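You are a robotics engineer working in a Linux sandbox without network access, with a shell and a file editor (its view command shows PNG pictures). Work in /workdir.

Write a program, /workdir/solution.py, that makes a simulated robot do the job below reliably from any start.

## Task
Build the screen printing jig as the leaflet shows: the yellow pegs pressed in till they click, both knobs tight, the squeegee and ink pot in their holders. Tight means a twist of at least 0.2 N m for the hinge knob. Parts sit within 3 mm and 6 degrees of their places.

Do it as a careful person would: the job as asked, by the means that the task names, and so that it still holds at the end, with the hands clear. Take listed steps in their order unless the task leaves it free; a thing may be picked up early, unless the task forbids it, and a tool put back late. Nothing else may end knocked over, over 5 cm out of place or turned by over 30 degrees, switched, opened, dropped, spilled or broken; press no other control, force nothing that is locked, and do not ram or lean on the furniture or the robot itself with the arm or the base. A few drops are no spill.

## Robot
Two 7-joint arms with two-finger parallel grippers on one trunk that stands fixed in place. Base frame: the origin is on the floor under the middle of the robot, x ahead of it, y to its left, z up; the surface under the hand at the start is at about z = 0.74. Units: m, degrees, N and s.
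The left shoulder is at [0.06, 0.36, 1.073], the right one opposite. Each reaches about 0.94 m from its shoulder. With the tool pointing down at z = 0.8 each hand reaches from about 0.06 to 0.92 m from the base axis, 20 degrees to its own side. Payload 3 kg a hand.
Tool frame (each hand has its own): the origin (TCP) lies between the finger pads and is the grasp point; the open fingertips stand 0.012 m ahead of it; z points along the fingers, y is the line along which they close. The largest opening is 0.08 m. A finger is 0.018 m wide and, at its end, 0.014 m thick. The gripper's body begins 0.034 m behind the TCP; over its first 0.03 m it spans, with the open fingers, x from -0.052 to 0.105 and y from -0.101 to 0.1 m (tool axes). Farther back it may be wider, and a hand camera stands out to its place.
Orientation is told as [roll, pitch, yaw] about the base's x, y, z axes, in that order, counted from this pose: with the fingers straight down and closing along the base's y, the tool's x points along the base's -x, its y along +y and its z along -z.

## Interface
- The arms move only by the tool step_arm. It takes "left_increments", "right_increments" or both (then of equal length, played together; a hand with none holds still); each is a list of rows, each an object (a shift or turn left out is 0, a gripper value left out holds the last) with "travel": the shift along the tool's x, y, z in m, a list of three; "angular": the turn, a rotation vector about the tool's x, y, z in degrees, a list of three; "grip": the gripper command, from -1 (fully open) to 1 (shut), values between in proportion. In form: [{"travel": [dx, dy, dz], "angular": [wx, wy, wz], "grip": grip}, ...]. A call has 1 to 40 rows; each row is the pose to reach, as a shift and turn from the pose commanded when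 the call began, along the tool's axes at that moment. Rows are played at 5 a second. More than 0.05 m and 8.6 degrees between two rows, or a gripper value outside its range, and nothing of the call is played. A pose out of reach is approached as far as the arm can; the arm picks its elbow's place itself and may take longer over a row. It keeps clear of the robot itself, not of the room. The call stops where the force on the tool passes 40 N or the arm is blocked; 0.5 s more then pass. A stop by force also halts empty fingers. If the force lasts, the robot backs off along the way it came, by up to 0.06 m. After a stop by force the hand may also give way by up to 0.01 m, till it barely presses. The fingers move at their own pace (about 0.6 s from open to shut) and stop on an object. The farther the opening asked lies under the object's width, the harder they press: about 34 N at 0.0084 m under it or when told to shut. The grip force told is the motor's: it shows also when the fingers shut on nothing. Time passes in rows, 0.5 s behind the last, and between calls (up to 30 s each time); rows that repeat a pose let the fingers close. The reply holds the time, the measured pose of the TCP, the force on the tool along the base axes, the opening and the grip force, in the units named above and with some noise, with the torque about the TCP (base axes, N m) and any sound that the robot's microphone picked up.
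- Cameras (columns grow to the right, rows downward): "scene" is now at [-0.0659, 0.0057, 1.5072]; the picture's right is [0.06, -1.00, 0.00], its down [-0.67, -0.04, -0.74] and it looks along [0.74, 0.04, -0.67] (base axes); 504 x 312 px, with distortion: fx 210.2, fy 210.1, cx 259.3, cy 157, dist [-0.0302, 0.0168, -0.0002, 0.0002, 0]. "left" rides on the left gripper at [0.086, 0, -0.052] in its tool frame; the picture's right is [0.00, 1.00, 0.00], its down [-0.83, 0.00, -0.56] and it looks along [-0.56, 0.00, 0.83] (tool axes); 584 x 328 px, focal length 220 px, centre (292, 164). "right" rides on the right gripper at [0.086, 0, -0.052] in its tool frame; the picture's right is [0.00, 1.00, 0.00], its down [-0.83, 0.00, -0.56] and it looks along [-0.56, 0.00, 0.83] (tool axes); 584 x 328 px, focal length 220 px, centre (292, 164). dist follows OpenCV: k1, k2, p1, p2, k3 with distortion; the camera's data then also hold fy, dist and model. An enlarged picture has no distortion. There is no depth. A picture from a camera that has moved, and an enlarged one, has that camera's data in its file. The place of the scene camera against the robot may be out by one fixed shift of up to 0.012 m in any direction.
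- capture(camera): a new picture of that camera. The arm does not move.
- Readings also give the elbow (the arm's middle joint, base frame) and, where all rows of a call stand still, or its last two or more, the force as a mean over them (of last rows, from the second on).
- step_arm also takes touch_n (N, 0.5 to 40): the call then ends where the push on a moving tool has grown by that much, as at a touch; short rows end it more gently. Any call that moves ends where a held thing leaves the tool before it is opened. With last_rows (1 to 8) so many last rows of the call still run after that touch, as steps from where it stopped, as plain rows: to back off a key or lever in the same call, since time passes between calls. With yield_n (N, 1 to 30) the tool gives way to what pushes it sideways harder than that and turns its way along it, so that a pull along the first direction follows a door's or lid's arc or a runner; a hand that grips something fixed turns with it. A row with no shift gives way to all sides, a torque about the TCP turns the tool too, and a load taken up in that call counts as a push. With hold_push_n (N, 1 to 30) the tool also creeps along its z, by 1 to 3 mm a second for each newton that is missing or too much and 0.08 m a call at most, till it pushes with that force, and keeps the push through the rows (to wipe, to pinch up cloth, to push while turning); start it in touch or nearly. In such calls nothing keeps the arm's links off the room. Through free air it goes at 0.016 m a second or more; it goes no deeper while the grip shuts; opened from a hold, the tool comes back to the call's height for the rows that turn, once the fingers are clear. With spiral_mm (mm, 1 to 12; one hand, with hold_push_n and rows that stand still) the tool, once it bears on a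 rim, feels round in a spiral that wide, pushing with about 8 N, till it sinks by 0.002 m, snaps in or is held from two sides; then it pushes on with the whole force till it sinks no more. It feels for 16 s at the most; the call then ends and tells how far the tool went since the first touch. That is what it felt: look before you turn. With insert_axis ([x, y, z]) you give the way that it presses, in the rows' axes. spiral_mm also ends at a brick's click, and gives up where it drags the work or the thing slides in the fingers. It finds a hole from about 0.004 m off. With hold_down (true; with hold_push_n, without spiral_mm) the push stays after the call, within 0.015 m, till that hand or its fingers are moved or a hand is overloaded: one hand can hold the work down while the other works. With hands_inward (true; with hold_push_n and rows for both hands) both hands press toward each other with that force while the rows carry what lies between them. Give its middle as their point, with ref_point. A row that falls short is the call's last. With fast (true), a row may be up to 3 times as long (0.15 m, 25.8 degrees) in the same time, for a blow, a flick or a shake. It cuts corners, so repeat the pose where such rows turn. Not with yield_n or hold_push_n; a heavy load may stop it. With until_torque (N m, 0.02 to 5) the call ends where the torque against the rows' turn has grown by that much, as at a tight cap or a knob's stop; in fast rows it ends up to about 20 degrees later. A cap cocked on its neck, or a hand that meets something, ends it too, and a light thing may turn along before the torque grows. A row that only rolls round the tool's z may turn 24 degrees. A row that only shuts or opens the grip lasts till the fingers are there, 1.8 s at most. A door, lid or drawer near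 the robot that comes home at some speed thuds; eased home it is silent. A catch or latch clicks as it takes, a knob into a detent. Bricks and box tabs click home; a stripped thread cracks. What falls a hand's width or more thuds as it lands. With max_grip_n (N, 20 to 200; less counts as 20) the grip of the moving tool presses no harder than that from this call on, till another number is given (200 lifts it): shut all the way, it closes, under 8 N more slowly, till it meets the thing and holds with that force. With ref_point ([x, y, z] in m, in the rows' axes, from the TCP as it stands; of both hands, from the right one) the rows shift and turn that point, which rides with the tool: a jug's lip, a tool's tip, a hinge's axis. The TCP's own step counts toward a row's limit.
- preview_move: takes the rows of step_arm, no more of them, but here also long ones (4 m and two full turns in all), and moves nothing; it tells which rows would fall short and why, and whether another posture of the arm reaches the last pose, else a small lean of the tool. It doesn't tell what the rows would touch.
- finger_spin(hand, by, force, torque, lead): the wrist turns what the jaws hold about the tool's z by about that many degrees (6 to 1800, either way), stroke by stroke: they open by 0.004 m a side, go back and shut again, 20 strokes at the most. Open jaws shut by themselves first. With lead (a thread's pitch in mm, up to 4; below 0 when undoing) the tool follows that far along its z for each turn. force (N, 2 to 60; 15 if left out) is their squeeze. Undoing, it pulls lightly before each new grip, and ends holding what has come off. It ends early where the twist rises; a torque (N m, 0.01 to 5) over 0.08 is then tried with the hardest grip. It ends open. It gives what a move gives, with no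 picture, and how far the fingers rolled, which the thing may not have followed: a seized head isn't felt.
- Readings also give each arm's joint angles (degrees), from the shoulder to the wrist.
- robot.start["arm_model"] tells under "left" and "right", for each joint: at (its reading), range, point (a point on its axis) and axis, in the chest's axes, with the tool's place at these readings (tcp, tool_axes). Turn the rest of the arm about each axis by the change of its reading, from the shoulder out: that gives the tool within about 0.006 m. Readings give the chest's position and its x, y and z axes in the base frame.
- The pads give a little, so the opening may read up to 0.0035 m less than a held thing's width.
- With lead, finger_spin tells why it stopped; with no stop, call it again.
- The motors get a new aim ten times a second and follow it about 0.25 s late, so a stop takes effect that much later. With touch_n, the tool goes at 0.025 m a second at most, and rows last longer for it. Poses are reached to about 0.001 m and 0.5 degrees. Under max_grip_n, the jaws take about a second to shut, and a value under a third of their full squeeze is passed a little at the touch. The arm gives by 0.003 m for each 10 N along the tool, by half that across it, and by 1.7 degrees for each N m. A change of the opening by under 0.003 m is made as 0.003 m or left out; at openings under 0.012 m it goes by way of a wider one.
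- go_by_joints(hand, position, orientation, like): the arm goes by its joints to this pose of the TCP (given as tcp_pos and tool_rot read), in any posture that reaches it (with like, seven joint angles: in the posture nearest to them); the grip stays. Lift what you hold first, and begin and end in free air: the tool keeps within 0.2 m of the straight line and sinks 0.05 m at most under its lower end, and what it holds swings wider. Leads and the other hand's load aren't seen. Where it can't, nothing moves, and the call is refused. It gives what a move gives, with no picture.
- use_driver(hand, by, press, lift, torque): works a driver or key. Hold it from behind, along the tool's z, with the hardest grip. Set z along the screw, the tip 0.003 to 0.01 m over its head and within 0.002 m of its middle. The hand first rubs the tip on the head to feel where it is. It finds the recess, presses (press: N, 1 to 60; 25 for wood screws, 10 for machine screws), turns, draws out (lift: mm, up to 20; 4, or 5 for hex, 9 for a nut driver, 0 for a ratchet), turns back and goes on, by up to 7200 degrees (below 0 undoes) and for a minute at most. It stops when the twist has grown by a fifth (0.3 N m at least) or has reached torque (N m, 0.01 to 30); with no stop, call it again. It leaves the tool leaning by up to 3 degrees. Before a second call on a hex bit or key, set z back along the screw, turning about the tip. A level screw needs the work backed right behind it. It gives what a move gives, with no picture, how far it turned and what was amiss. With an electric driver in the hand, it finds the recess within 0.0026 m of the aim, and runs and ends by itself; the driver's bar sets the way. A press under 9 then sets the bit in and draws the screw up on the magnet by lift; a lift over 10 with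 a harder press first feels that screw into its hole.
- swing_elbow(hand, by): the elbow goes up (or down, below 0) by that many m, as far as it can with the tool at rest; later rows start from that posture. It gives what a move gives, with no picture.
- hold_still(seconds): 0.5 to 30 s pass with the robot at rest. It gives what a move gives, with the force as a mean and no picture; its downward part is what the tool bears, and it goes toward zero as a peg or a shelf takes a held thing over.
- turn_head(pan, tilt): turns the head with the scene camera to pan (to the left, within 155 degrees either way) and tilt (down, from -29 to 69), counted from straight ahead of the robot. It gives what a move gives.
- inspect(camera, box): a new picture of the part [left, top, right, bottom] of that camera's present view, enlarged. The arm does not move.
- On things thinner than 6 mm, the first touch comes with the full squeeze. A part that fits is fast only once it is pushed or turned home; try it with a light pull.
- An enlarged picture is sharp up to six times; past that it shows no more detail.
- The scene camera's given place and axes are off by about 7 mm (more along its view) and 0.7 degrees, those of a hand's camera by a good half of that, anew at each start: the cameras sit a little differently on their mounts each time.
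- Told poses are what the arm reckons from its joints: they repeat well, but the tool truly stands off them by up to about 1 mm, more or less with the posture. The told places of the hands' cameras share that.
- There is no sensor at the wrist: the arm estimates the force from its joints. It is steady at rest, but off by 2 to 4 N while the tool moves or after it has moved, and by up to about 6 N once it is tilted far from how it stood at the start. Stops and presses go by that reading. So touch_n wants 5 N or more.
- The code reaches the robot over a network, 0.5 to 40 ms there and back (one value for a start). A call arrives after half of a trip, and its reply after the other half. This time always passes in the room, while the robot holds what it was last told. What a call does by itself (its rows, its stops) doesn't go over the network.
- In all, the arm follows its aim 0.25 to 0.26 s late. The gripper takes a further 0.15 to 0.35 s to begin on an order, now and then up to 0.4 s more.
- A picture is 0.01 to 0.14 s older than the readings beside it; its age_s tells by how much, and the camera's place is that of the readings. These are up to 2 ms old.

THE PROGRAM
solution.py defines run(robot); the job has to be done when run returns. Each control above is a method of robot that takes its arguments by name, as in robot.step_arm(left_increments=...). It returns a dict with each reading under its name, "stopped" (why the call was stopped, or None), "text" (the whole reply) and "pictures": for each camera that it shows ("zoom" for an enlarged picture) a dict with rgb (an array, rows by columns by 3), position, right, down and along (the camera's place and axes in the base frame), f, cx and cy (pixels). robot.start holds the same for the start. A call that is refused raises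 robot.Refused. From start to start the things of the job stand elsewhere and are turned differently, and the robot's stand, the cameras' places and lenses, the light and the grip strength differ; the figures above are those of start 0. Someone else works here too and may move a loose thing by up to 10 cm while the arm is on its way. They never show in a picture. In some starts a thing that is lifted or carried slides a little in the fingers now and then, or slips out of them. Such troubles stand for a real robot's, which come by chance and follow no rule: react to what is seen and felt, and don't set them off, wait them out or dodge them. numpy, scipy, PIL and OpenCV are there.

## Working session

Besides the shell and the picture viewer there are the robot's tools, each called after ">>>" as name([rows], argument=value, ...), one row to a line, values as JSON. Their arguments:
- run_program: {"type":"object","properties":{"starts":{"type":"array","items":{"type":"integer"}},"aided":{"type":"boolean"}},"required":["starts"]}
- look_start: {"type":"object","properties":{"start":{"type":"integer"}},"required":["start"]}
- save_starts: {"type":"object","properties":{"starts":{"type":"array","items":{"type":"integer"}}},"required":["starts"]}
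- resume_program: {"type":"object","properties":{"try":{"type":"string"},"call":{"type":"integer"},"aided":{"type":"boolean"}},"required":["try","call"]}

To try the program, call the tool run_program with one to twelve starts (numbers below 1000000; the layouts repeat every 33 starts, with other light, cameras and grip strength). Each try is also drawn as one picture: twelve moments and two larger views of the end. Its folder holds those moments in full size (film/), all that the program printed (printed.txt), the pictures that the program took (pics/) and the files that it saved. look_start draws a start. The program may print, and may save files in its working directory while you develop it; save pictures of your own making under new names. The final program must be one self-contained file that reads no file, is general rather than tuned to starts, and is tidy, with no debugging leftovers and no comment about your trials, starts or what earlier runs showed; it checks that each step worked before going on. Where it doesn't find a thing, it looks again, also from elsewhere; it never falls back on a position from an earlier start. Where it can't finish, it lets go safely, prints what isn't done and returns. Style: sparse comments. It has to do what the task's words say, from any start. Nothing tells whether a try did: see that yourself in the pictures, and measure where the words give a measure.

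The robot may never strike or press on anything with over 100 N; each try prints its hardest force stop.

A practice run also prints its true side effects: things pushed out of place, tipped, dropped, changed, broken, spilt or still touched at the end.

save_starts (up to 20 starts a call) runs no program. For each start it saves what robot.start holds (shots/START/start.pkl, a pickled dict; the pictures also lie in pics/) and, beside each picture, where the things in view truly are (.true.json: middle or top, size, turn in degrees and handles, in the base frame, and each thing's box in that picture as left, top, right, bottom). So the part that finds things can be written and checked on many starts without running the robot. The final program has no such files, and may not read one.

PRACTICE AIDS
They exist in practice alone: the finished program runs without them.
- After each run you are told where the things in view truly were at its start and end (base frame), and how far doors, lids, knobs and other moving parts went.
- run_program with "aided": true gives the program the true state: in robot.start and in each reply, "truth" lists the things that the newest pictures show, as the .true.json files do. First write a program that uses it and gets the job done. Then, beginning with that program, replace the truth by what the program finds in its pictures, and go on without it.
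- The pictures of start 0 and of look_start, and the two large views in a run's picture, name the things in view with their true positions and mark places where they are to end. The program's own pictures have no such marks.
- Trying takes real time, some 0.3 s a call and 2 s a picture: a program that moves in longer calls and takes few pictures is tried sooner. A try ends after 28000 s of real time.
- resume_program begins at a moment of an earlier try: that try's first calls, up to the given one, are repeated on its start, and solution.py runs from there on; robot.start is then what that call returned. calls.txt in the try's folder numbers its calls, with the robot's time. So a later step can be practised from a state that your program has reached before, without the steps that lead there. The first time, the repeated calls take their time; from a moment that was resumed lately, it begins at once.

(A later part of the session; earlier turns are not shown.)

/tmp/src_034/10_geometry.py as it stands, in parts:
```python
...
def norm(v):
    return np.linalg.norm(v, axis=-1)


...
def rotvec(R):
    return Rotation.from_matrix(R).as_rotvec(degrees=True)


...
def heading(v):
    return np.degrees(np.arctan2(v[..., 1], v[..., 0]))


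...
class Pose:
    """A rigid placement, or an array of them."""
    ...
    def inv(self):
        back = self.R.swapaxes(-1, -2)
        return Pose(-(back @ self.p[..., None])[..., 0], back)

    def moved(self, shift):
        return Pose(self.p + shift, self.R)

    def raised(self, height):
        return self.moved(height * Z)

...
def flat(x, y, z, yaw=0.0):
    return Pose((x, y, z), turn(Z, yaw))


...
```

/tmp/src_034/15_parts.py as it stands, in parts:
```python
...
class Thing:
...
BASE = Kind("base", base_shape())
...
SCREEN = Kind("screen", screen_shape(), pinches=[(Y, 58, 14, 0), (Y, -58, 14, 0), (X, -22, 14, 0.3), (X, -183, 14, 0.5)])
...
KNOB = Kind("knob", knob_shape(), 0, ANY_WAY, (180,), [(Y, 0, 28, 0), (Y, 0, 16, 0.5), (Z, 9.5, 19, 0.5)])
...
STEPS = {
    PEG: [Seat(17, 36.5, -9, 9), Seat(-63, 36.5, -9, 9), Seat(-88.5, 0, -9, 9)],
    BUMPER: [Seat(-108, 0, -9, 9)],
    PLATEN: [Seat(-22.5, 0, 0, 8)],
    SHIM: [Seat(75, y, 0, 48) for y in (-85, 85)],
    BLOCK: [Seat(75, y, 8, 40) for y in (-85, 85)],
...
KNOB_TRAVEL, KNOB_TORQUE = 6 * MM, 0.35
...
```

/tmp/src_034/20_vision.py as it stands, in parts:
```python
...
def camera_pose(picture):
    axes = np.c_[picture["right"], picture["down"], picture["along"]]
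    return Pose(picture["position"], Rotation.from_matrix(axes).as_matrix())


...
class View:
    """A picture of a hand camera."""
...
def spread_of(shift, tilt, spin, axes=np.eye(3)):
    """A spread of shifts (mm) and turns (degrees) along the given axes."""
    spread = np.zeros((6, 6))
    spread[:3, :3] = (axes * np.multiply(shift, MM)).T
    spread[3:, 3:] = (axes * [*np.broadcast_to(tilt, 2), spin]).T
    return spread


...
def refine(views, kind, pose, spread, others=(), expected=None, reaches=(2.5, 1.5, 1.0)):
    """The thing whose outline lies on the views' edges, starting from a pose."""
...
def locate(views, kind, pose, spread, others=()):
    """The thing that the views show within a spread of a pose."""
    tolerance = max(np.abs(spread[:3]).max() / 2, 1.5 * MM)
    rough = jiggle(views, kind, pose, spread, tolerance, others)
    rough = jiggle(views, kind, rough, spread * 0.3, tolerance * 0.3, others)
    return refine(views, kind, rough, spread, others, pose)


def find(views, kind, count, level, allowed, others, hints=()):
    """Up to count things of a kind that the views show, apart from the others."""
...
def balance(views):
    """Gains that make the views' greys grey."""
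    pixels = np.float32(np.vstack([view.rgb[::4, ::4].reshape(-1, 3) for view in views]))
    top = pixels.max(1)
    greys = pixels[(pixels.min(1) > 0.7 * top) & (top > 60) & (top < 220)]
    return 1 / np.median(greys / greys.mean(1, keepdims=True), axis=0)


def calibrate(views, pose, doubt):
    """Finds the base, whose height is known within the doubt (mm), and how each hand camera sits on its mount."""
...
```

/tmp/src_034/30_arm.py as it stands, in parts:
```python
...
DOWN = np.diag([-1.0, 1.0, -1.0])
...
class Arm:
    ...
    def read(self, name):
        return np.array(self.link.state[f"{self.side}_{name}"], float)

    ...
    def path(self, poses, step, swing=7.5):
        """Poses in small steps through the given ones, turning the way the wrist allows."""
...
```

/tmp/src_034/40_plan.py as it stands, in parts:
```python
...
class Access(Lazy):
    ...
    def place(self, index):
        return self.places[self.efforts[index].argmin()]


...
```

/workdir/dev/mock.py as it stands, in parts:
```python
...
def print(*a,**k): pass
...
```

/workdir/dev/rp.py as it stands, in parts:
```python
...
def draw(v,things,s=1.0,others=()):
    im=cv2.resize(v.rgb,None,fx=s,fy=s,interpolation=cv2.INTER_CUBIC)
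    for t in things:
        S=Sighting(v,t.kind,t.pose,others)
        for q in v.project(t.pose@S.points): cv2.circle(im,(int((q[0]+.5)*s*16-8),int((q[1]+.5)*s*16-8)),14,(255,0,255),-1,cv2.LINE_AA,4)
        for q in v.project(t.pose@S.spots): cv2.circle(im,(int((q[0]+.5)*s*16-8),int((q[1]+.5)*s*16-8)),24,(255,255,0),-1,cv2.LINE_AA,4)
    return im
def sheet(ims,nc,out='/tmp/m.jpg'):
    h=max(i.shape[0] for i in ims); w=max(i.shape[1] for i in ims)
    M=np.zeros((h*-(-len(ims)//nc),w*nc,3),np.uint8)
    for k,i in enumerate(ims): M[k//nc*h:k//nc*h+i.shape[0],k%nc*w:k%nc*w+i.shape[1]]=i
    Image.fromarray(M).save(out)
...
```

```bash
cd /workdir; cat dev/rp.py; cat dev/mont.py; cat runs/038_start63/pics/776_zoom.json; cat dev/mock.py | head -120; ls dev
```

```text
"""Offline access to a finished run: job snapshots and the views it took."""
import sys,time,pickle,glob,json,re,os
from PIL import Image
for f in sorted(glob.glob('src/*.py')): exec(compile(open(f).read(),f,'exec'))
np.set_printoptions(precision=2,suppress=True,linewidth=200); cv2.setNumThreads(1)
_ALL={k:v for k,v in globals().items() if isinstance(v,Kind)}; _ALL.update({'T'+k:v for k,v in TRAYS.items()})
_ALL.update({f'S{k.name}{i}':s for k,ss in STEPS.items() for i,s in enumerate(ss)})
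def _rich(o,link):
    if o[0]=='@': return link if o[1]=='LINK' else _ALL[o[1]]
    if o[0]=='#':
        x=object.__new__(globals()[o[1]]); x.__dict__.update({k:_rich(v,link) for k,v in o[2].items()}); x.__dict__.setdefault('tries',0); return x
    if o[0]=='D': return {_rich(k,link):_rich(v,link) for k,v in o[1]}
    if o[0]=='L': return {'list':list,'tuple':tuple,'set':set}[o[1]](_rich(v,link) for v in o[2])
    return o[1]
class R0:
    start={}
def job(run,n):
    ns=sorted(int(x[:-4]) for x in os.listdir(f'runs/{run}/st')); n=max(x for x in ns if x<=n)
    j=object.__new__(Job); link=Link(R0); d,state=pickle.load(open(f'runs/{run}/st/{n}.pkl','rb')); link.state=state
    j.__dict__.update(_rich(d,link)); return j
def _index(run):
    pics=sorted(glob.glob(f'runs/{run}/pics/*_zoom.json'),key=lambda f:int(os.path.basename(f).split('_')[0])); out={}; st={}; k=0
    for l in open(f'runs/{run}/log.txt'):
        m=re.match(r'  \[(\d+)\] inspect (\w+)',l)
        if m: out[int(m[1])]=(pics[k],m[2],st.get(m[2][0])); k+=1; continue
        m=re.match(r'  \[(\d+)\] t\S+ ([lr]) .*?\[([^\]]*)\] \[([^\]]*)\] F .*? w([\d.]+) g',l)
        if m: st[m[2]]=(np.array(m[3].split(),float)/1000,np.array(m[4].split(),float),float(m[5])/1000)
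    return out
def view(run,j,*calls):
    idx=_index(run); tiles=[]
    for c in calls:
        f,side,(p,rot,w)=idx[c]; d=json.load(open(f)); d['rgb']=np.array(Image.open(f[:-4]+'png').convert('RGB')); tiles.append(d)
    j.link.state.update({side+'_tcp_pos':p,side+'_tool_rot':rot,side+'_grip_width':w})
    return View([tiles] if len(tiles)==1 else [tiles[:2],tiles[2:]],j.arms[side=='left'])
def draw(v,things,s=1.0,others=()):
    im=cv2.resize(v.rgb,None,fx=s,fy=s,interpolation=cv2.INTER_CUBIC)
    for t in things:
        S=Sighting(v,t.kind,t.pose,others)
        for q in v.project(t.pose@S.points): cv2.circle(im,(int((q[0]+.5)*s*16-8),int((q[1]+.5)*s*16-8)),14,(255,0,255),-1,cv2.LINE_AA,4)
        for q in v.project(t.pose@S.spots): cv2.circle(im,(int((q[0]+.5)*s*16-8),int((q[1]+.5)*s*16-8)),24,(255,255,0),-1,cv2.LINE_AA,4)
    return im
def sheet(ims,nc,out='/tmp/m.jpg'):
    h=max(i.shape[0] for i in ims); w=max(i.shape[1] for i in ims)
    M=np.zeros((h*-(-len(ims)//nc),w*nc,3),np.uint8)
    for k,i in enumerate(ims): M[k//nc*h:k//nc*h+i.shape[0],k%nc*w:k%nc*w+i.shape[1]]=i
    Image.fromarray(M).save(out)
def D(x): return f'{x.kind.name}{x.middle*1000} y{heading(x.pose.R[:,0]):.1f} t{angle(x.pose.R[:,2],Z):.1f} s{x.score:.2f} ev{x.evidence:.1f}'
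import sys
from PIL import Image
out=sys.argv[1]; nc=int(sys.argv[2]); sc=float(sys.argv[3]); fs=sys.argv[4:]
ims=[Image.open(f).convert('RGB') for f in fs]
w=max(i.width for i in ims); h=max(i.height for i in ims)
rot = sc<0; sc=abs(sc)
w=int(w*sc);h=int(h*sc)
M=Image.new('RGB',(w*nc,h*((len(ims)+nc-1)//nc)))
for k,i in enumerate(ims):
    if rot: i=i.rotate(180)
    M.paste(i.resize((int(i.width*sc),int(i.height*sc)),Image.LANCZOS),((k%nc)*w,(k//nc)*h))
M.save(out)
{"position": [0.759, -0.1359, 1.022], "right": [-0.9941, 0.1086, 0.0028], "down": [0.0984, 0.8878, 0.4496], "along": [0.0464, 0.4472, -0.8932], "f": 335.5, "cx": 311.6, "cy": 250.1, "age_s": 0.094}"""Offline logic test: perfect vision, kinematic robot. usage: mock.py [-v] starts"""
import sys,time,pickle,glob,traceback,resource
for f in sorted(glob.glob('src/*.py')): exec(compile(open(f).read(),f,'exec'))
np.set_printoptions(precision=3,suppress=True,linewidth=200); cv2.setNumThreads(1)
cals=pickle.load(open('dev/cals.pkl','rb')); KINDS={k.name:k for k in PARTS}
VERB='-v' in sys.argv
class Mock:
    class Refused(Exception): pass
    def __init__(s):
        s.start=pickle.load(open('shots/0/start.pkl','rb')); s.t=0; s.obj={'left':0,'right':0}; s.job=None; s.notes=[]; s.n=0; s.skip=None; s.pressing=0
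        s.P={k:Pose(s.start[k+'_tcp_pos'],Rotation.from_euler('xyz',s.start[k+'_tool_rot'],degrees=True).as_matrix()@DOWN) for k in s.obj}; s.w={k:0.08 for k in s.obj}
    def reply(s,text=''):
        r={'stopped':None,'text':text,'time_s':s.t}; s.n+=1
        for k in s.obj:
            r[k+'_tcp_pos']=s.P[k].p; r[k+'_tool_rot']=Rotation.from_matrix(s.P[k].R@DOWN).as_euler('xyz',degrees=True); r[k+'_grip_width']=s.w[k]
            r[k+'_joint angles']=[-heading(s.P[k].p-(0.06,0.36 if k=='left' else -0.36,0)),0,0,0,0,0,0]; r[k+'_ft_force']=[0,0,0]; r[k+'_finger_force']=34
        return r
    def note(s,x):
        x=f'{x}@'+'<'.join(f.name for f in traceback.extract_stack()[::-1] if 'src/[56]'[:4] in f.filename and f.filename[4] in '56' and f.name not in('persist','step','build','mount_one','<lambda>'))[:40]
        if x not in s.notes: s.notes.append(x)
    def step_arm(s,**a):
        for k in s.obj:
            rows=a.get(k+'_increments')
            if not rows: continue
            assert 1<=len(rows)<=40; P0=last=s.P[k]; arm=s.job.arms[k=='left']
            for row in rows:
                P=P0@Pose(row.get('travel',[0,0,0]),from_rotvec(row.get('angular',[0,0,0]))); d=last.inv()@P
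                if norm(d.p)>0.05 or norm(rotvec(d.R))>8.6: raise s.Refused(f'row too long {norm(d.p)} {norm(rotvec(d.R))}')
                if 'grip' in row:
                    assert -1<=row['grip']<=1,row; o=(1-row['grip'])*0.04
                    if o>s.obj[k]+0.002: s.obj[k]=0
                    s.w[k]=max(o,s.obj[k])
                last=P; s.t+=0.2
                if arm.stretch(P)>0.7135: s.note(f'{k[0]} stretch')
                if abs(arm.twist(P))>163: s.note(f'{k[0]} twist')
                if not('touch_n' in a) and norm(d.p)>1e-4 and not s.skip and not s.pressing:
                    pts=P@np.vstack([BODY_POINTS[::2],finger_points(round(s.w[k],3),0)[::2]]); own=len(pts)
                    if arm.load: pts=np.vstack([pts,P@arm.load.pose@arm.load.kind.skin])
                    for t in s.job.things()+s.job.furniture:
                        if t.corners[:,2].max()>pts[:,2].min():
                            h=t.kind.shape.holds(t.pose.inv()@pts,-0.0022)
                            if h.any() and not(t.kind is BASE and s.obj[k]==0.0075): s.note(f'{k[0]} {"hand" if h[:own].any() else "load"} hits {t.kind.name}')
                    o='left' if k=='right' else 'right'
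                    if BODY.shape.holds(s.P[o].inv()@pts[:own],0.003).any(): s.note('hands touch')
            s.P[k]=last
        s.t+=0.5
        return s.reply('heard: snap' if a.get('hold_push_n',0)>20 else '')
    def go_by_joints(s,hand,position,orientation,like): s.P[hand]=Pose(position,DOWN); return s.reply()
    def preview_move(s,**a): return {'text':''}
    def finger_spin(s,**a): s.t+=150; return s.reply('torque asked')
def refine(views,kind,pose,*a,**k): return Thing(kind,pose,1.0,10)
Arm.press=lambda s,f,*a:f>20
Arm.look=lambda s,*a,**k:None
_sj=Arm.set_jaws
def _set(s,o):
    if o==0 and sys._getframe(1).f_code.co_name=='draw_base_near': s.link.robot.obj[s.side]=0.0075
    _sj(s,o)
Arm.set_jaws=_set
class M(Job):
    line=''
    def grip(s,arm,kind,pose,grasp,width): s.link.robot.obj[arm.side]=width-0.001; super().grip(arm,kind,pose,grasp,width)
    def look_in_hand(s,*a,**k): pass
    def follow_base(s,*a,**k): pass
    def review(s,*a,**k): pass
    def sits(s,*a,**k): return True
    def at_rest(s,views,t): return t
    def search(s,*a,**k): raise RuntimeError('search')
    def find_base(s,swing):
        s.base=Thing(BASE,Pose(*s.c['base']))
    def stock_up(s,arm,swing):
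        c=s.c; s.trays={k:Thing(TRAYS[k],Pose(*c[k+'t'])) for k in TRAYS}
        s.furniture=[Thing(BIN,Pose(*c['bin'])),Thing(BEHIND_TRAYS,flat(s.trays['left'].pose.p[0]+0.16,s.base.pose.p[1],0.74))]
        s.loose=[Thing(KINDS[n],Pose(p,R)) for n,p,R,q in s.found]
    def pick(s,t,p):
        s.line+=f' {t.kind.name[:4]}:{p.arm.side[0].upper()}{ {"seat":"","hand over":"H","set down":"D"}[p.route]}'+f'{p.cost:.0f}'*bool(p.cost>2.5)+f'w{p.width*1000:.0f}'*bool(p.cost>2.5); super().pick(t,p)
    def make_room(s,t,seat): s.line+=f' {t.kind.name[:4]}:ROOM'; super().make_room(t,seat)
    def push(s,*a): s.line+='(push)'; s.link.robot.skip=1; r=super().push(*a); s.link.robot.skip=0; return r
    def lay(s,arm,tool): arm.feel(tool); s.let_go(arm)
    def check(s): pass
    def drag(s,*a): s.line+='(drag)' if a[-1]>0.002 else '(roll)'; s.link.robot.skip=1; super().drag(*a); s.link.robot.skip=0
    def recover(s): s.line+=' !'+str(sys.exc_info()[1])*(str(sys.exc_info()[1]) not in s.line[-60:]); super().recover()
    def draw_base_near(s,o):
        x=s.base.pose.p[0]; super().draw_base_near(o); s.line+=f' pull{1000*(x-s.base.pose.p[0]):.0f}'
def find(views,kind,count,level,allowed,others,hints=()): return [Thing(kind,hints[0])]
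import builtins
print_=print
def print(*a,**k): pass
if __name__=='__main__':
  for st in [int(a) for a in sys.argv[1:] if a!='-v']:
    r=Mock(); j=M(r); r.job=j; j.c=cals[st]; j.found=pickle.load(open(f'dev/found{st}.pkl','rb')); t0=time.time()
    try: j.build()
    except Exception as e: j.line+=' FAILED '+(str(e) if isinstance(e,Setback) and not VERB else traceback.format_exc()[-900:])
    print_(st,f'{r.t:.0f}s/{r.n}/cpu{time.time()-t0:.0f}/{resource.getrusage(0).ru_maxrss//1024}MB',j.line,r.notes or '',flush=True)
b_hand.py
b_rest.py
build.sh
cal0.pkl
cals.pkl
data.py
ed.py
ev.sh
found0.pkl
found1.pkl
found10.pkl
found11.pkl
found12.pkl
found13.pkl
found2.pkl
found3.pkl
found4.pkl
found5.pkl
found6.pkl
found7.pkl
found8.pkl
found9.pkl
harness.py
inhand.py
ins.py
io_.py
m_base.py
m_parts.py
m_parts2.py
mc.py
mc2.py
mcs.sh
measure.py
mini.py
mock.py
mockall.sh
mont.py
o_bin.py
o_cal.py
o_col.py
o_crop.py
o_dbg.py
o_find.py
o_plan.py
o_rest.py
o_show.py
o_sq.py
o_top.py
o_tray.py
off.py
offsets.py
rp.py
sh.sh
t1.py
t2.py
t3.py
t4.py
t_all.py
t_drag.py
t_first.py
t_res.py
t_short.py
trace.py
tri.py
```

```bash
cd /workdir; cat > dev/fin.py <<'EOF'
"""Offline access to the pictures of a final-build run (no logs)."""
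exec(open('dev/rp.py').read())
class FakeArm:
    def __init__(s,side,mount): s.side,s.mount,s.lens_error,s.balance,s.width=side,mount,Pose(),np.ones(3),0.08
def pics(run): return sorted(glob.glob(f'runs/{run}/pics/*_zoom.json'),key=lambda f:int(os.path.basename(f).split('_')[0]))
def num(f): return int(os.path.basename(f).split('_')[0])
_s0=pickle.load(open('shots/0/start.pkl','rb'))
_mount=Pose(_s0['left_tcp_pos'],Rotation.from_euler('xyz',_s0['left_tool_rot'],degrees=True).as_matrix()@DOWN).inv()@camera_pose(_s0['pictures']['left'])
def load(f,arm):
    d=json.load(open(f)); d['rgb']=np.array(Image.open(f[:-4]+'png').convert('RGB')); arm.pose=camera_pose(d)@_mount.inv()
    return View([[d]],arm)
def calib(run):
    fs=pics(run); arms=[FakeArm('right',_mount),FakeArm('left',_mount)]; views=[]
    for k,arm in enumerate(arms):
        own=[load(f,arm) for f in fs[4*k:4*k+4]]; arm.balance=balance(own); views+=own
    base=next(f[0] for f in (find([v],BASE,1,0.743,lambda p:norm(p[:,:2]-(0.76,-0.05))<0.2,[]) for v in views[2:]) if f)
    pose=calibrate(views,base.pose,20); pose=calibrate(views,pose.raised(0.755-pose.p[2]),0.1)
    return arms,pose
EOF
cat > /tmp/a.py <<'EOF'
exec(open('dev/fin.py').read())
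run='038_start63'
fs=pics(run); print(len(fs))
for f in fs[-95:]:
    d=json.load(open(f)); P=camera_pose(d)@_mount.inv(); print(num(f),np.round(P.p*1000),round(d['f']),end=' | ')
EOF
python3 /tmp/a.py; tail -5 runs/038_start63/calls.txt; grep -n finger_spin runs/038_start63/calls.txt
```

```text
208
469 [684.   6. 819.] 245 | 475 [683.   5. 830.] 260 | 476 [683.   5. 830.] 258 | 479 [698. 380. 881.] 422 | 482 [700. 374. 882.] 426 | 493 [ 677. -292.  883.] 402 | 495 [ 680. -298.  884.] 414 | 497 [ 677. -295.  810.] 451 | 504 [ 759. -136.  835.] 403 | 505 [ 759. -136.  835.] 313 | 510 [ 759. -137.  838.] 405 | 511 [ 759. -137.  838.] 318 | 515 [631. 371. 881.] 425 | 519 [629. 376. 882.] 423 | 522 [603. 373. 879.] 459 | 525 [636. 396. 879.] 470 | 528 [681. -60. 959.] 306 | 532 [619. 366. 992.] 600 | 533 [619. 366. 992.] 600 | 534 [619. 366. 992.] 600 | 535 [619. 366. 992.] 600 | 538 [589. 406. 987.] 654 | 539 [589. 406. 987.] 654 | 540 [589. 406. 987.] 654 | 541 [589. 406. 987.] 654 | 544 [693. 380. 879.] 426 | 547 [691. 386. 878.] 421 | 558 [654. 382. 879.] 427 | 561 [651. 388. 878.] 419 | 564 [681. -62. 957.] 303 | 568 [676. 387. 875.] 428 | 571 [675. 391. 877.] 421 | 576 [681. -61. 959.] 306 | 580 [676. 386. 877.] 427 | 583 [675. 392. 878.] 419 | 592 [746. 379. 878.] 428 | 595 [745. 385. 877.] 420 | 598 [718. 382. 874.] 462 | 602 [752. 404. 875.] 473 | 606 [681. -63. 959.] 304 | 610 [733. 374. 994.] 602 | 611 [733. 374. 994.] 602 | 612 [733. 374. 994.] 602 | 613 [733. 374. 994.] 602 | 616 [706. 413. 988.] 656 | 617 [706. 412. 988.] 656 | 618 [706. 412. 988.] 655 | 619 [706. 412. 988.] 655 | 622 [675. 387. 878.] 428 | 625 [674. 392. 879.] 420 | 628 [688. 369. 819.] 416 | 637 [730.  31. 838.] 384 | 638 [730.  31. 838.] 304 | 643 [730.  32. 841.] 377 | 644 [730.  32. 841.]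 307 | 647 [675. 201. 871.] 515 | 650 [677. 213. 870.] 514 | 653 [672. 209. 805.] 618 | 661 [779.  33. 839.] 552 | 662 [779.  33. 839.] 258 | 667 [779.  34. 855.] 542 | 668 [779.  34. 855.] 273 | 671 [780.  34. 858.] 241 | 680 [779.  34. 853.] 544 | 681 [779.  34. 853.] 301 | 684 [ 681. -229.  870.] 490 | 686 [ 683. -241.  872.] 500 | 688 [ 675. -235.  805.] 605 | 696 [ 779. -136.  838.] 541 | 697 [ 779. -136.  838.] 227 | 703 [ 779. -139.  854.] 534 | 704 [ 779. -139.  854.] 237 | 706 [ 779. -138.  859.] 247 | 715 [ 779. -139.  851.] 519 | 716 [ 779. -139.  851.] 316 | 720 [679. 131. 891.] 458 | 723 [680. 139. 890.] 451 | 726 [677. 136. 823.] 490 | 734 [ 603. -145.  806.] 399 | 735 [ 603. -145.  806.] 220 | 740 [ 604. -145.  829.] 438 | 741 [ 604. -145.  829.] 236 | 744 [ 880. -374.  904.] 413 | 746 [ 879. -321.  903.] 417 | 748 [ 892. -356.  834.] 354 | 755 [787. -69. 839.] 307 | 756 [787. -69. 839.] 310 | 764 [786. -69. 841.] 326 | 765 [786. -69. 841.] 312 | 772 [768. -61. 959.] 304 | 774 [766. -57. 959.] 304 | 775 [766. -57. 959.] 912 | 776 [766. -57. 959.] 336 | 777 [766. -57. 959.] 616 | 778 [766. -57. 959.] 336 | 720 1544.6 s inspect
721 1544.7 s inspect
722 1544.7 s inspect
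723 1548.8 s step_arm
724 1549.5 s go_by_joints
623:623 1123.8 s finger_spin
624:624 1186.9 s finger_spin
625:625 1222.0 s finger_spin
655:655 1334.3 s finger_spin
656:656 1397.3 s finger_spin
657:657 1432.6 s finger_spin
```

```bash
cd /workdir; cat > /tmp/a.py <<'EOF'
exec(open('dev/fin.py').read())
run='038_start63'
arms,home=calib(run); print(home.p,heading(home.R[:,0]),[(a.lens_error.p*1000,rotvec(a.lens_error.R)) for a in arms])
fs={num(f):f for f in pics(run)}
seat=STEPS[SCREEN][0]
base=home.moved(-0.093*X)
ims=[]
for n,side in [(475,1),(476,1),(505,0),(511,0),(528,1),(564,1),(576,1),(606,1),(638,1),(644,1),(662,1),(681,1),(716,0),(756,0),(765,0),(772,0),(774,0)]:
    best=None
    if n==772: base=base.moved(0.088*X)
    for side in (0,1):
        v=load(fs[n],arms[side]); sc=Thing(SCREEN,base@seat.pose)
        b=locate([v],BASE,base,spread_of((8,8,0.1),0.02,3),[sc]); b=refine([v],BASE,b.pose,spread_of((3,3,0.1),0.02,2),[Thing(SCREEN,b.pose@seat.pose)])
        if best is None or b.score>best[0].score: best=b,v,side
    b,v,side=best
    s=locate([v],SCREEN,b.pose@seat.pose,spread_of((2,3,0.5),0.5,1.5),[b])
    e=(b.pose@seat.pose).inv()@s.pose
    print(n,side,'base',np.round(b.pose.p*1000,1),f'{heading(b.pose.R[:,0]):.2f} s{b.score:.2f}','screen axle',e.p*1000,'mid',(e@SCREEN.middle-SCREEN.middle)*1000,'rot',rotvec(e.R),f's{s.score:.2f}')
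    if b.score>0.5: base=b.pose
    ims.append(draw(v,[b,s]))
sheet([ims[k] for k in (0,1,3,4,7,16)],2)
EOF
python3 /tmp/a.py
```

```text
[ 0.78 -0.05  0.76] -0.029670136915890363 [(array([-5.1 ,  3.87,  0.35]), array([-0.65, -0.07,  0.02])), (array([ 2.78,  1.87, -3.61]), array([-0.3 ,  0.02, -0.27]))]
475 1 base [683.1 -52.9 755. ] 0.34 s0.41 screen axle [-0.55 -0.26  0.44] mid [-0.56 -0.66  0.24] rot [ 0.12 -0.13  0.24] s0.65
476 1 base [683.  -52.9 755. ] 0.34 s0.39 screen axle [-0.52 -0.25  0.46] mid [-0.54 -0.66  0.26] rot [ 0.15 -0.13  0.24] s0.63
505 1 base [679.4 -51.1 755. ] 0.51 s0.26 screen axle [-0.88  5.47  1.23] mid [-0.92  4.79  0.7 ] rot [ 0.04 -0.33  0.42] s0.78
511 1 base [678.4 -45.7 755.1] 0.72 s0.44 screen axle [-0.15 -0.24  1.35] mid [-0.2  -0.3   0.82] rot [-0.11 -0.33  0.05] s0.79
528 0 base [682.5 -53.6 755. ] 0.26 s0.76 screen axle [ 0.15 -0.46  0.39] mid [ 0.13 -0.76  0.26] rot [-0.11 -0.08  0.2 ] s0.82
564 0 base [682.5 -54.  755. ] 0.29 s0.75 screen axle [ 0.12 -0.41  0.21] mid [ 0.13 -0.73  0.27] rot [-0.01  0.04  0.2 ] s0.82
576 0 base [682.5 -53.8 755. ] 0.27 s0.74 screen axle [ 0.14 -0.5   0.23] mid [ 0.12 -0.75  0.06] rot [-0.11 -0.1   0.17] s0.83
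606 0 base [682.4 -53.8 755. ] 0.27 s0.76 screen axle [ 0.11 -0.42  0.23] mid [ 0.11 -0.74  0.21] rot [-0.04 -0.01  0.2 ] s0.82
638 1 base [682.6 -53.  755. ] 0.24 s0.53 screen axle [-0.26 -0.36  0.42] mid [-0.27 -0.9   0.23] rot [-0.36 -0.12  0.37] s0.58
644 1 base [682.6 -53.  755.1] 0.24 s0.64 screen axle [-0.23 -1.89  0.19] mid [-0.23 -2.81  0.13] rot [-0.28 -0.03  0.6 ] s0.63
662 1 base [682.9 -52.9 755.1] 0.18 s0.59 screen axle [ 0.15 -2.5   0.13] mid [ 0.15 -3.37  0.08] rot [-0.16 -0.03  0.56] s0.68
681 1 base [682.3 -52.6 755.1] 0.38 s0.72 screen axle [ 0.36 -1.68  0.61] mid [ 0.32 -2.7   0.08] rot [ 0.01 -0.33  0.63] s0.78
716 0 base [682.2 -53.7 755.1] 0.13 s0.47 screen axle [-0.41 -0.65 -0.29] mid [-0.36 -1.83  0.18] rot [0.12 0.3  0.72] s0.62
756 0 base [682.1 -70.8 755. ] 0.27 s0.32 screen axle [-0.57  6.76 -0.43] mid [-0.5   5.    0.12] rot [-1.08  0.33  1.2 ] s0.56
765 0 base [650.8 -38.6 755.1] 4.17 s0.17 screen axle [  1.   -12.11  -0.8 ] mid [ 1.19 -6.26 -0.86] rot [-1.39  0.01 -3.55] s0.26
772 0 base [775.2 -46.5 755.1] 2.12 s0.42 screen axle [ 0.04 -1.57  0.22] mid [ 0.05 -2.42  0.24] rot [0.04 0.01 0.53] s0.80
774 0 base [774.6 -46.8 755.1] 2.21 s0.44 screen axle [ 0.08 -1.63  0.05] mid [ 0.09 -2.43  0.13] rot [0.   0.05 0.5 ] s0.80
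```

```bash
cd /workdir; P=runs/038_start63/pics; python3 dev/mont.py /tmp/m.jpg 2 -1.3 $P/637_zoom.png $P/643_zoom.png $P/638_zoom.png $P/644_zoom.png; ls $P | grep json | tr '\n' ' ' | tail -c 900; echo; sed -n 575,600p runs/038_start63/calls.txt
```

```text
son 571_zoom.json 576_zoom.json 580_zoom.json 583_zoom.json 592_zoom.json 595_zoom.json 598_zoom.json 602_zoom.json 606_zoom.json 610_zoom.json 611_zoom.json 612_zoom.json 613_zoom.json 616_zoom.json 617_zoom.json 618_zoom.json 619_zoom.json 622_zoom.json 625_zoom.json 628_zoom.json 637_zoom.json 638_zoom.json 643_zoom.json 644_zoom.json 647_zoom.json 650_zoom.json 653_zoom.json 661_zoom.json 662_zoom.json 667_zoom.json 668_zoom.json 671_zoom.json 680_zoom.json 681_zoom.json 684_zoom.json 686_zoom.json 688_zoom.json 696_zoom.json 697_zoom.json 703_zoom.json 704_zoom.json 706_zoom.json 715_zoom.json 716_zoom.json 720_zoom.json 723_zoom.json 726_zoom.json 734_zoom.json 735_zoom.json 740_zoom.json 741_zoom.json 744_zoom.json 746_zoom.json 748_zoom.json 755_zoom.json 756_zoom.json 764_zoom.json 765_zoom.json 772_zoom.json 774_zoom.json 775_zoom.json 776_zoom.json 777_zoom.json 778_zoom.json 
575 986.1 s step_arm
576 986.1 s inspect
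577 987.0 s go_by_joints
578 991.0 s step_arm
579 991.0 s inspect
580 993.1 s step_arm
581 996.3 s step_arm
582 997.4 s step_arm
583 998.7 s step_arm
584 1000.6 s step_arm
585 1001.4 s go_by_joints
586 1006.5 s step_arm
587 1006.5 s inspect
588 1006.5 s inspect
589 1008.1 s step_arm
590 1013.6 s step_arm
591 1014.8 s step_arm
592 1016.7 s step_arm
593 1016.7 s inspect
594 1016.7 s inspect
595 1017.5 s go_by_joints
596 1021.5 s step_arm
597 1021.5 s inspect
598 1022.2 s go_by_joints
599 1025.8 s step_arm
600 1025.8 s inspect
```

View /tmp/m.jpg

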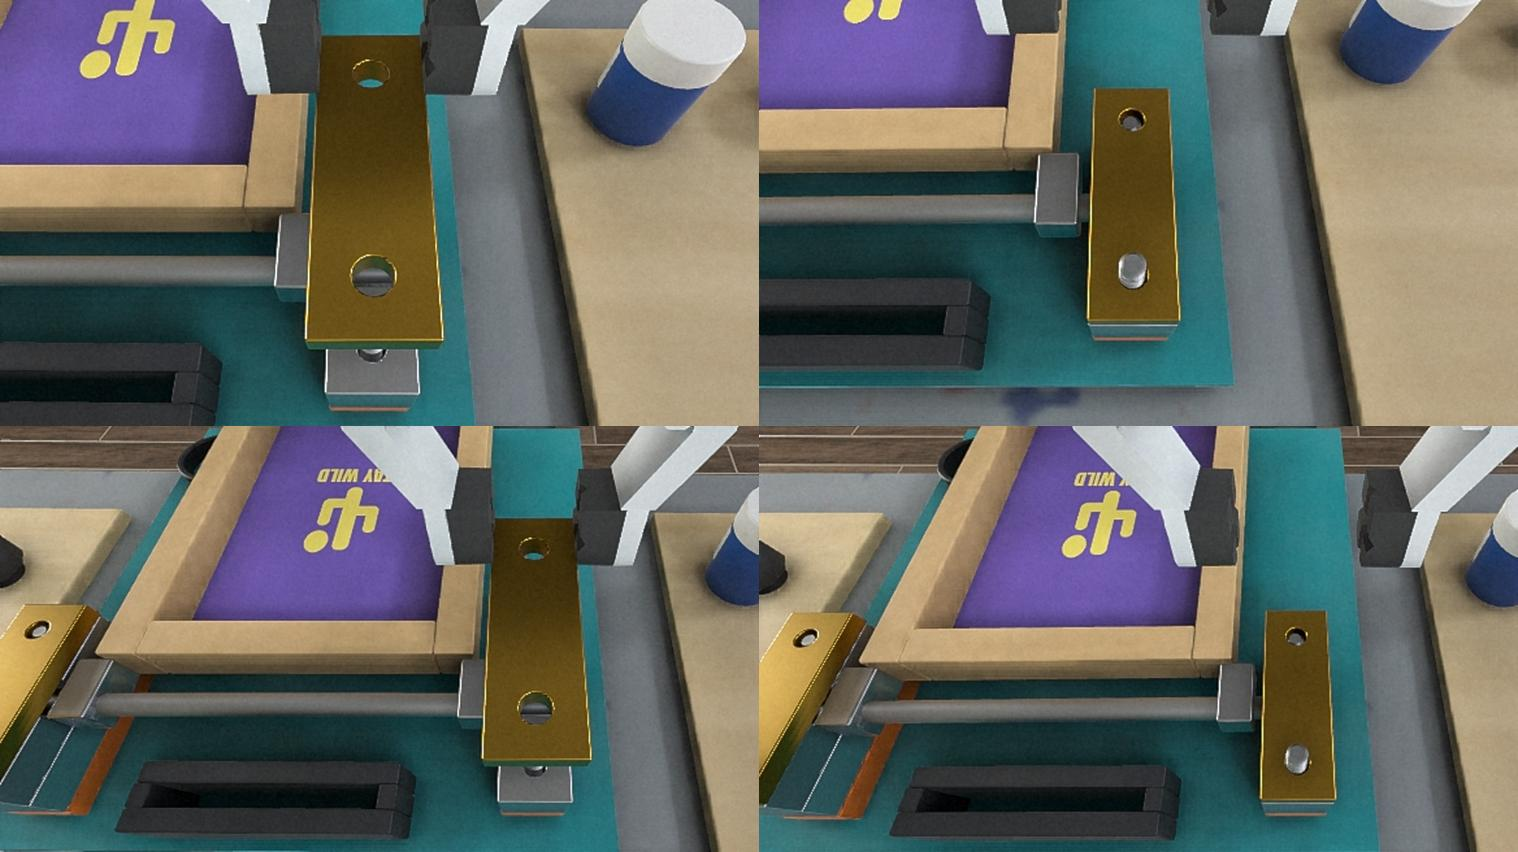

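```bash
cd /workdir; cat > /tmp/a.py <<'EOF'
exec(open('dev/fin.py').read())
seat=STEPS[SCREEN][0]
ends={l.split(':')[0]:l for l in open('/tmp/ends.txt')}
for st in map(int,sys.argv[1:]):
    run=glob.glob(f'runs/03[48]_start{st}')[0][5:]
    arms,home=calib(run); fs=pics(run)
    it=[(n.strip(),np.array([float(x),float(y)]),float(a)) for n,x,y,a in re.findall(r'([a-z ]+?) ([-\d.]+) ([-\d.]+) ([-\d.]+);',ends[str(st)].split(':')[1])]
    base=flat(*it[0][1],0.755,it[0][2]+90)
    tr=[p for n,p,a in it if n=='tag screen']; tr=((tr[0]-base.p[:2])@base.R[:2,:2]*1000-(-16.5,0)) if tr else None
    def hiding(pose,without=None): return [Thing(k,pose@s.pose.raised(-KNOB_TRAVEL*(k is KNOB))) for k,ss in STEPS.items() for s in ss if s is not without]
    best=None
    for side in (0,1):
        v=load(fs[-5],arms[side]); b=locate([v],BASE,base,spread_of((3,3,0.1),0.02,1),hiding(base))
        b=refine([v],BASE,b.pose,spread_of((3,3,0.1),0.02,2),hiding(b.pose))
        if best is None or b.score>best[0].score: best=b,v,side
    b,v,side=best; B=flat(*b.pose.p[:2],0.755,heading(b.pose.R[:,0])); place=B@seat.pose
    out=''
    for sp in (spread_of((1,2,1),0.5,1,B.R),spread_of((2,2,0.3),0.2,1),spread_of((0.7,0.7,2),1.5,1.5)):
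        s=refine([v],SCREEN,place,sp,[Thing(BASE,B)]+hiding(B,seat)); e=place.inv()@s.pose
        out+=f' | {(e@SCREEN.middle-SCREEN.middle)*1000} y{rotvec(e.R)[2]:.2f} s{s.score:.2f}'
    print(st,side,f'base s{b.score:.2f}','truth',tr,out,flush=True)
EOF
(python3 /tmp/a.py 53 54 55 56 57 58 59 > /tmp/o1 2>&1 & python3 /tmp/a.py 60 61 62 63 64 65 66 > /tmp/o2 2>&1; wait); cat /tmp/o1 /tmp/o2; cat src/40_plan.py
```

```text
53 0 base s0.69 truth [-0.51 -0.7 ]  | [-0.31 -0.55 -0.04] y-0.05 s0.80 | [-0.35 -0.55 -0.01] y-0.04 s0.80 | [-0.26 -0.37 -0.05] y-0.06 s0.79
54 1 base s0.69 truth [-0.48 -0.89]  | [ 0.14 -0.7   0.16] y0.38 s0.79 | [ 0.2  -0.72  0.04] y0.37 s0.79 | [ 0.1  -0.45  0.27] y0.41 s0.79
55 0 base s0.71 truth [-0.52 -0.41]  | [-0.68  0.32  0.37] y-0.17 s0.78 | [-0.82  0.36  0.09] y-0.15 s0.79 | [-0.56  0.19  0.53] y-0.18 s0.78
56 0 base s0.69 truth [-0.53 -0.11]  | [-0.82 -0.34  0.37] y-0.01 s0.80 | [-0.98 -0.3   0.08] y-0.00 s0.81 | [-0.68 -0.24  0.47] y-0.01 s0.80
57 0 base s0.71 truth [0.51 0.56]  | [-0.43  0.86  0.43] y0.29 s0.80 | [-0.5   0.85  0.1 ] y0.29 s0.80 | [-0.36  0.6   0.57] y0.29 s0.79
58 1 base s0.79 truth [ 0.51 -0.56]  | [0.2  0.04 0.39] y-0.24 s0.85 | [0.24 0.   0.1 ] y-0.24 s0.85 | [0.16 0.03 0.51] y-0.24 s0.85
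59 0 base s0.70 truth [0.4  0.88]  | [0.37 0.98 0.22] y-0.00 s0.80 | [0.45 0.99 0.05] y0.00 s0.80 | [0.29 0.65 0.37] y-0.02 s0.79
60 0 base s0.74 truth [ 0.47 -0.44]  | [ 0.66  0.18 -0.03] y-0.01 s0.78 | [ 0.77  0.18 -0.01] y-0.02 s0.79 | [ 0.54  0.12 -0.03] y-0.00 s0.79
61 0 base s0.72 truth [ 0.47 -0.44]  | [ 0.3  -0.42  0.16] y-0.19 s0.82 | [ 0.37 -0.4   0.03] y-0.19 s0.82 | [ 0.25 -0.28  0.18] y-0.19 s0.81
62 1 base s0.68 truth [-0.45 -1.59]  | [ 0.12 -1.6   0.93] y0.05 s0.73 | [ 0.22 -1.6   0.23] y0.05 s0.71 | [ 0.08 -1.12  1.19] y0.05 s0.74
63 0 base s0.70 truth [ 0.37 -3.44]  | [ 0.16 -2.36  0.33] y0.49 s0.85 | [ 0.17 -2.34  0.08] y0.48 s0.85 | [ 0.15 -1.61  0.24] y0.52 s0.81
64 1 base s0.68 truth [0.5  0.28]  | [ 0.57  0.41 -0.2 ] y0.09 s0.77 | [ 0.66  0.39 -0.04] y0.08 s0.77 | [ 0.47  0.27 -0.24] y0.10 s0.76
65 1 base s0.81 truth [-1.52  0.37]  | [-0.76  0.21  0.77] y0.02 s0.76 | [-0.89  0.14  0.19] y0.02 s0.77 | [-0.64  0.16  0.97] y0.03 s0.75
66 1 base s0.77 truth [ 0.57 -1.84]  | [ 0.49 -0.9   0.36] y0.30 s0.83 | [ 0.62 -0.94  0.08] y0.28 s0.83 | [ 0.39 -0.61  0.51] y0.32 s0.83


# ---------------------------------------------------------------- planning

class Relief:
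    """The height of everything on the table, a cell to the millimetre."""

    CORNER, CELLS = np.array([0.3, -0.85]), np.array([950, 1700])

    def __init__(self, things, table, mishaps):
        self.mishaps = mishaps  # tool poses at which a pinch has failed
        hulls = [thing.pose @ hull for thing in things for hull in thing.kind.shape.hulls()]
        self.maps = {0: np.full(self.CELLS, table, np.float32)}
        for hull in sorted(hulls, key=lambda points: points[:, 2].max()):
            outline = cv2.convexHull(np.int32(np.round((hull[:, :2] - self.CORNER) / MM)[:, ::-1]))
            cv2.fillConvexPoly(self.maps[0], outline, hull[:, 2].max())

    def height(self, points, margin=0):
        """The height of the highest thing within a margin (mm) of each point."""
        if margin not in self.maps:
            self.maps[margin] = cv2.dilate(self.maps[0], cv2.getStructuringElement(cv2.MORPH_ELLIPSE, (2 * margin + 1,) * 2))
        i, j = (np.clip(np.int32((points[..., k] - self.CORNER[k]) / MM + 0.5), 0, self.CELLS[k] - 1) for k in (0, 1))
        return self.maps[margin][i, j]

    def clearance(self, poses, points, margin):
        """For each pose, how far the points that ride with it stay above everything."""
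        chunks = (poses[i:i + 200] @ points for i in range(0, len(poses), 200))
        return np.concatenate([np.zeros(0), *((at[..., 2] - self.height(at, margin)).min(1) for at in chunks)])

    def headroom(self, tools, width, gap, least=-np.inf):
        """How much lower than each pose the hand could stand, with the fingers a gap off a width."""
        room, tight = np.full(len(tools), np.inf), finger_points(width, gap)
        for points, margin, spare in ((tight[:60], 2, 0), (BODY_POINTS, 6, 2.5 * MM), (tight, 2, 0)):
            fit = room > least
            room[fit] = np.minimum(room[fit], self.clearance(tools[fit], points, margin) - spare)
        return room

    def crowding(self, tools, width, gaps, drop=0.0):
        """The cost of the hand's standing at each pose, or up to a drop above it; infinite if it can't."""
        room = self.headroom(tools, width, gaps[0], -drop)
        cost = np.where(room > -drop, 0.4 * ramp(room, 3 * MM, 0) ** 2 + 0.3 * np.maximum(-room, 0) / MM + 0.5 * len(gaps), np.inf)
        tools, fit = tools.moved(np.outer(np.maximum(-room, 0), Z)), np.flatnonzero(room > -drop)
        for gap in gaps:
            fit = fit[self.clearance(tools[fit], finger_points(width, min(gap + 2 * MM, (WIDE_OPEN - width) / 2)), 3) > -0.1 * MM]
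            cost[fit] -= 0.5
        for failed in self.mishaps:
            cost += 1.5 * ramp(norm(tools.p - failed.p), 0.012, 0.002) * (np.abs(tools.R[:, :, 1] @ failed.R[:, 1]) > 0.95)
        return cost

    def opening(self, tool, width):
        """The widest useful opening for a pinch."""
        free = (gap for gap in (8 * MM, 6 * MM, 4.5 * MM)
                if self.clearance(stack([tool]), finger_points(width, gap), 3)[0] > -0.7 * MM)
        return min(width + 2 * next(free, 3 * MM), WIDE_OPEN)


class Lazy:
    """Costs that begin as lower bounds and are worked out exactly when they matter."""

    def __init__(self, bounds):
        self.cost = np.array(bounds, float)
        self.known = np.isinf(self.cost)

    def work_out(self, index):
        index = index[~self.known[index]]
        if len(index):
            self.cost[index], self.known[index] = self.exact(index), True


def ranked(*terms, limit=np.inf):
    """Indices and their summed costs, the cheapest first."""
    spent = np.zeros(len(terms[0].cost))
    while True:
        total = spent + sum(term.cost for term in terms)
        order = np.argsort(total)[:100]
        order = order[total[order] < limit]
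        if not len(order):
            return
        if all(term.known[order[0]] for term in terms):
            spent[order[0]] = np.inf
            yield order[0], total[order[0]]
            continue
        for term in terms:
            term.work_out(order)
            order = order[np.isfinite(term.cost[order])]


def cheapest(*terms, limit=np.inf):
    return next(ranked(*terms, limit=limit), (None, np.inf))


class Grasps(Lazy):
    """The tool poses, in a kind's frame, that pinch it; they cost the more, the worse they hold."""

    def __init__(self, kind):
        found = [entry for pinch in kind.pinches for entry in self.of_pinch(kind, *pinch)]
        p, R, self.widths, cost = (np.concatenate(column) for column in zip(*found))
        self.kind, self.poses = kind, Pose(p, R)
        super().__init__(cost)

    @staticmethod
    def of_pinch(kind, axis, middle, width, extra):
        width, shape, plane = width * MM, kind.shape, 1 - axis
        low, high = (corner * plane + middle * MM * axis for corner in (kind.corners.min(0), kind.corners.max(0)))
        patch = lattice(low + 0.3 * MM * plane, high - 0.3 * MM * plane, max(kind.radius / 30, MM))
        for face in (axis, -axis):
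            patch = patch[shape.holds(patch + (width / 2 - 0.4 * MM) * face, 0) & ~shape.holds(patch + (width / 2 + MM) * face, 0)]
        centre, half = (patch.max(0) + patch.min(0)) / 2, (np.ptp(patch, axis=0) / 2 + 7 * MM) * plane
        pitch = np.maximum(half / 9, 1.7 * MM)
        pads = centre + grid(*[d * np.arange(-(h // d), h // d + 1) for h, d in zip(half, pitch)])
        weight = np.array([-60, 0, 7]) * MM if kind is SCREEN else kind.core.mean(0)
        for roll in np.arange(0, 360, 7.5):
            z = turn(axis, roll) @ np.roll(axis, 1)
            x = np.cross(axis, z)
            dx, dz = ((patch @ v)[None] - (pads @ v)[:, None] for v in (x, z))
            covered = (np.abs(dx) < PAD_HALF) & (np.abs(dz) < PAD_HALF)
            share = covered / np.maximum(covered.sum(1, keepdims=True), 1)
            mx, mz = (share * dx).sum(1), (share * dz).sum(1)
            spread = np.sqrt((share * ((dx - mx[:, None]) ** 2 + (dz - mz[:, None]) ** 2)).sum(1))
            lever = pads + np.outer(mx, x) + np.outer(mz, z) - weight
            cost = (extra + 1.2 * ramp(spread / MM, 5, 1.5) ** 2 + 1.5 * ramp(np.abs(mz) / MM, 2, 8) ** 2
                    + 1.5 * ramp(np.abs(mx) / MM, 0, 9) ** 2 + (norm(lever * plane) / 0.03) ** 2 + (lever @ axis / 0.12) ** 2)
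            good = (spread > 1.5 * MM) & (np.maximum(np.abs(mx), np.abs(mz)) < 7 * MM) & (cost < 5)
            for flip in (1, -1):
                yield (pads[good] - PAD_MIDDLE * z, np.tile(np.c_[flip * x, flip * axis, z], (good.sum(), 1, 1)),
                       np.full(good.sum(), width), cost[good])

    def each_width(self, index, cost_of):
        cost = np.zeros(len(index))
        for width in np.unique(self.widths[index]):
            cost[self.widths[index] == width] = cost_of(self.widths[index] == width, width)
        return cost

    def exact(self, index):
        def cost_of(chosen, width):
            tools, shape = self.poses[index[chosen]], self.kind.shape
            touch = shape.holds(tools @ finger_points(width + 5 * MM, 0), 1.6 * MM).any(1)
            return np.where(touch | shape.holds(tools @ BODY_POINTS, 5 * MM).any(1), np.inf, 0)

        return self.cost[index] + self.each_width(index, cost_of)


grasps_of = lru_cache(maxsize=2)(Grasps)


class Access(Lazy):
    """What each grasp costs an arm at the best of several like poses of a part."""

    def __init__(self, arm, grasps, places, relief, gaps, drop=0.0):
        self.grasps, self.places, self.relief, self.gaps, self.drop = grasps, places, relief, gaps, drop
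        self.efforts = np.full((len(grasps.cost), len(places)), np.inf, np.float32)
        for k in range(len(places)):
            steep = np.flatnonzero(grasps.poses.R[:, :, 2] @ places.R[k, 2] < -0.65)
            tools = places[k] @ grasps.poses[steep]
            skew = np.abs(tools.R[:, 2, 1])
            self.efforts[steep, k] = np.where(skew < 0.5, arm.effort(tools) + 4 * skew ** 2, np.inf)
        super().__init__(self.efforts.min(1))

    def exact(self, index):
        rows, columns = np.nonzero(np.isfinite(self.efforts[index]))
        tools = self.places[columns] @ self.grasps.poses[index[rows]]
        self.efforts[index[rows], columns] += self.grasps.each_width(
            index[rows], lambda chosen, width: self.relief.crowding(tools[chosen], width, self.gaps, self.drop))
        return self.efforts[index].min(1)

    def place(self, index):
        return self.places[self.efforts[index].argmin()]


def hands_clash(others, width, own_width):
    """Which hands, at poses given in one hand's frame, come too near to that hand."""
    clash = np.zeros(len(others), bool)
    own, points = fingers(own_width, 3 * MM).shape, finger_points(width, 4 * MM)
    for shape, margin, cloud in ((own, 2.5, points[:60]), (own, 2.5, points), (BODY.shape, 4, points),
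                                 (own, 6, BODY_POINTS), (BODY.shape, 8, BODY_POINTS)):
        clash[~clash] = shape.holds(others[~clash] @ cloud, margin * MM).any(1)
    return clash


class Beside(Lazy):
    """What each grasp costs while another hand, at a pose in the part's frame, has the part."""

    def __init__(self, grasps, tool, own_width):
        self.grasps, self.back, self.own_width = grasps, tool.inv(), own_width
        between = angle(grasps.poses.R[:, :, 2], tool.R[:, 2])
        super().__init__(np.where(between > 85, 2 * ramp(between, 100, 180), np.inf))

    def exact(self, index):
        others = self.back @ self.grasps.poses[index]
        return self.cost[index] + self.grasps.each_width(
            index, lambda chosen, width: np.where(hands_clash(others[chosen], width, self.own_width), np.inf, 0))


GAPS_TO_TAKE, GAPS_TO_LEAVE = (3 * MM, 5 * MM), (2.5 * MM,)
HANDOVER_COST, DETOUR_COST, STUCK = 1.5, 3.0, 30


class Plan:
    """How an arm takes a part, and whether it then seats it, hands it over or sets it down elsewhere."""

    def __init__(self, cost=np.inf, route=None, arm=None, access=None, index=None):
        self.cost, self.route, self.arm = cost, route, arm
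        if np.isfinite(cost):
            self.place, self.grasp, self.width = access.place(index), access.grasps.poses[index], access.grasps.widths[index]


def like_poses(thing):
    """The poses that a thing can't be told from; a round one's begin with its y level."""
    pose = thing.pose
    if thing.kind.period == 0 and abs(pose.R[2, 2]) < 0.9:
        pose = pose @ flat(0, 0, 0, heading(pose.R[2]))
        return pose @ spins([0, 180])
    return pose @ thing.kind.likenesses


def plan_for(thing, arms, relief, placings=None, detour=True):
    """The cheapest way to get a thing to where the placings (an Access for each arm) lead, or else out of the way."""
    grasps, plans = grasps_of(thing.kind), [Plan()]
    takings = {arm: Access(arm, grasps, like_poses(thing), relief, GAPS_TO_TAKE) for arm in arms}

    def bar():
        return min(plan.cost for plan in plans)

    def offer(route, extra, arm, *terms):
        index, cost = cheapest(grasps, takings[arm], *terms, limit=bar() - extra)
        plans.append(Plan(cost + extra, route, arm, takings[arm], index))

    last = 0
    if placings:
        for arm in arms:
            offer("seat", 0, arm, placings[arm])
        for arm, taker in zip(arms, arms[::-1]):
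            first = cheapest(grasps, takings[arm])[1] + HANDOVER_COST
            for index, cost in islice(ranked(grasps, placings[taker], limit=bar() - first), 40):
                offer("hand over", cost + HANDOVER_COST, arm, Beside(grasps, grasps.poses[index], grasps.widths[index]))
        last = min(9, *(cheapest(grasps, placing)[1] for placing in placings.values())) + 3 * (thing.pose.R[2, 2] < 0.5)
    for arm in arms if detour else ():
        offer("set down", DETOUR_COST + last, arm)
    return min(plans, key=lambda plan: plan.cost)


def slid(thing, shift):
    """Poses along a thing's way as it slides by a shift."""
    return Pose(thing.pose.p + np.outer(np.linspace(0.2, 1, 8), shift), [thing.pose.R] * 8)


def prospect(thing, arms, relief, placings):
    """How good a place is for a part: best if it can be taken straight on from there, worst if not at all."""
    plan = plan_for(thing, arms, relief, placings, False)
    if plan.route:
        return plan.cost
    around = thing.middle + np.vstack([circle(thing.kind.radius + gap, 24) for gap in (0.005, 0.015, 0.025)])
    hemmed = (relief.height(around) > thing.corners[:, 2].min() + 3 * MM).mean()
    inward = min(((arm.shoulder - thing.middle) * (1, 1, 0) for arm in arms), key=norm)
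    barred = (np.minimum.accumulate(relief.clearance(slid(thing, 0.08 * unit(inward)), thing.kind.skin, 0)) < -3 * MM).mean()
    return min(8 + plan_for(thing, arms, relief).cost, STUCK) + 10 * hemmed + 10 * (1 + barred) * ramp(norm(inward), 0.77, 0.9)
```

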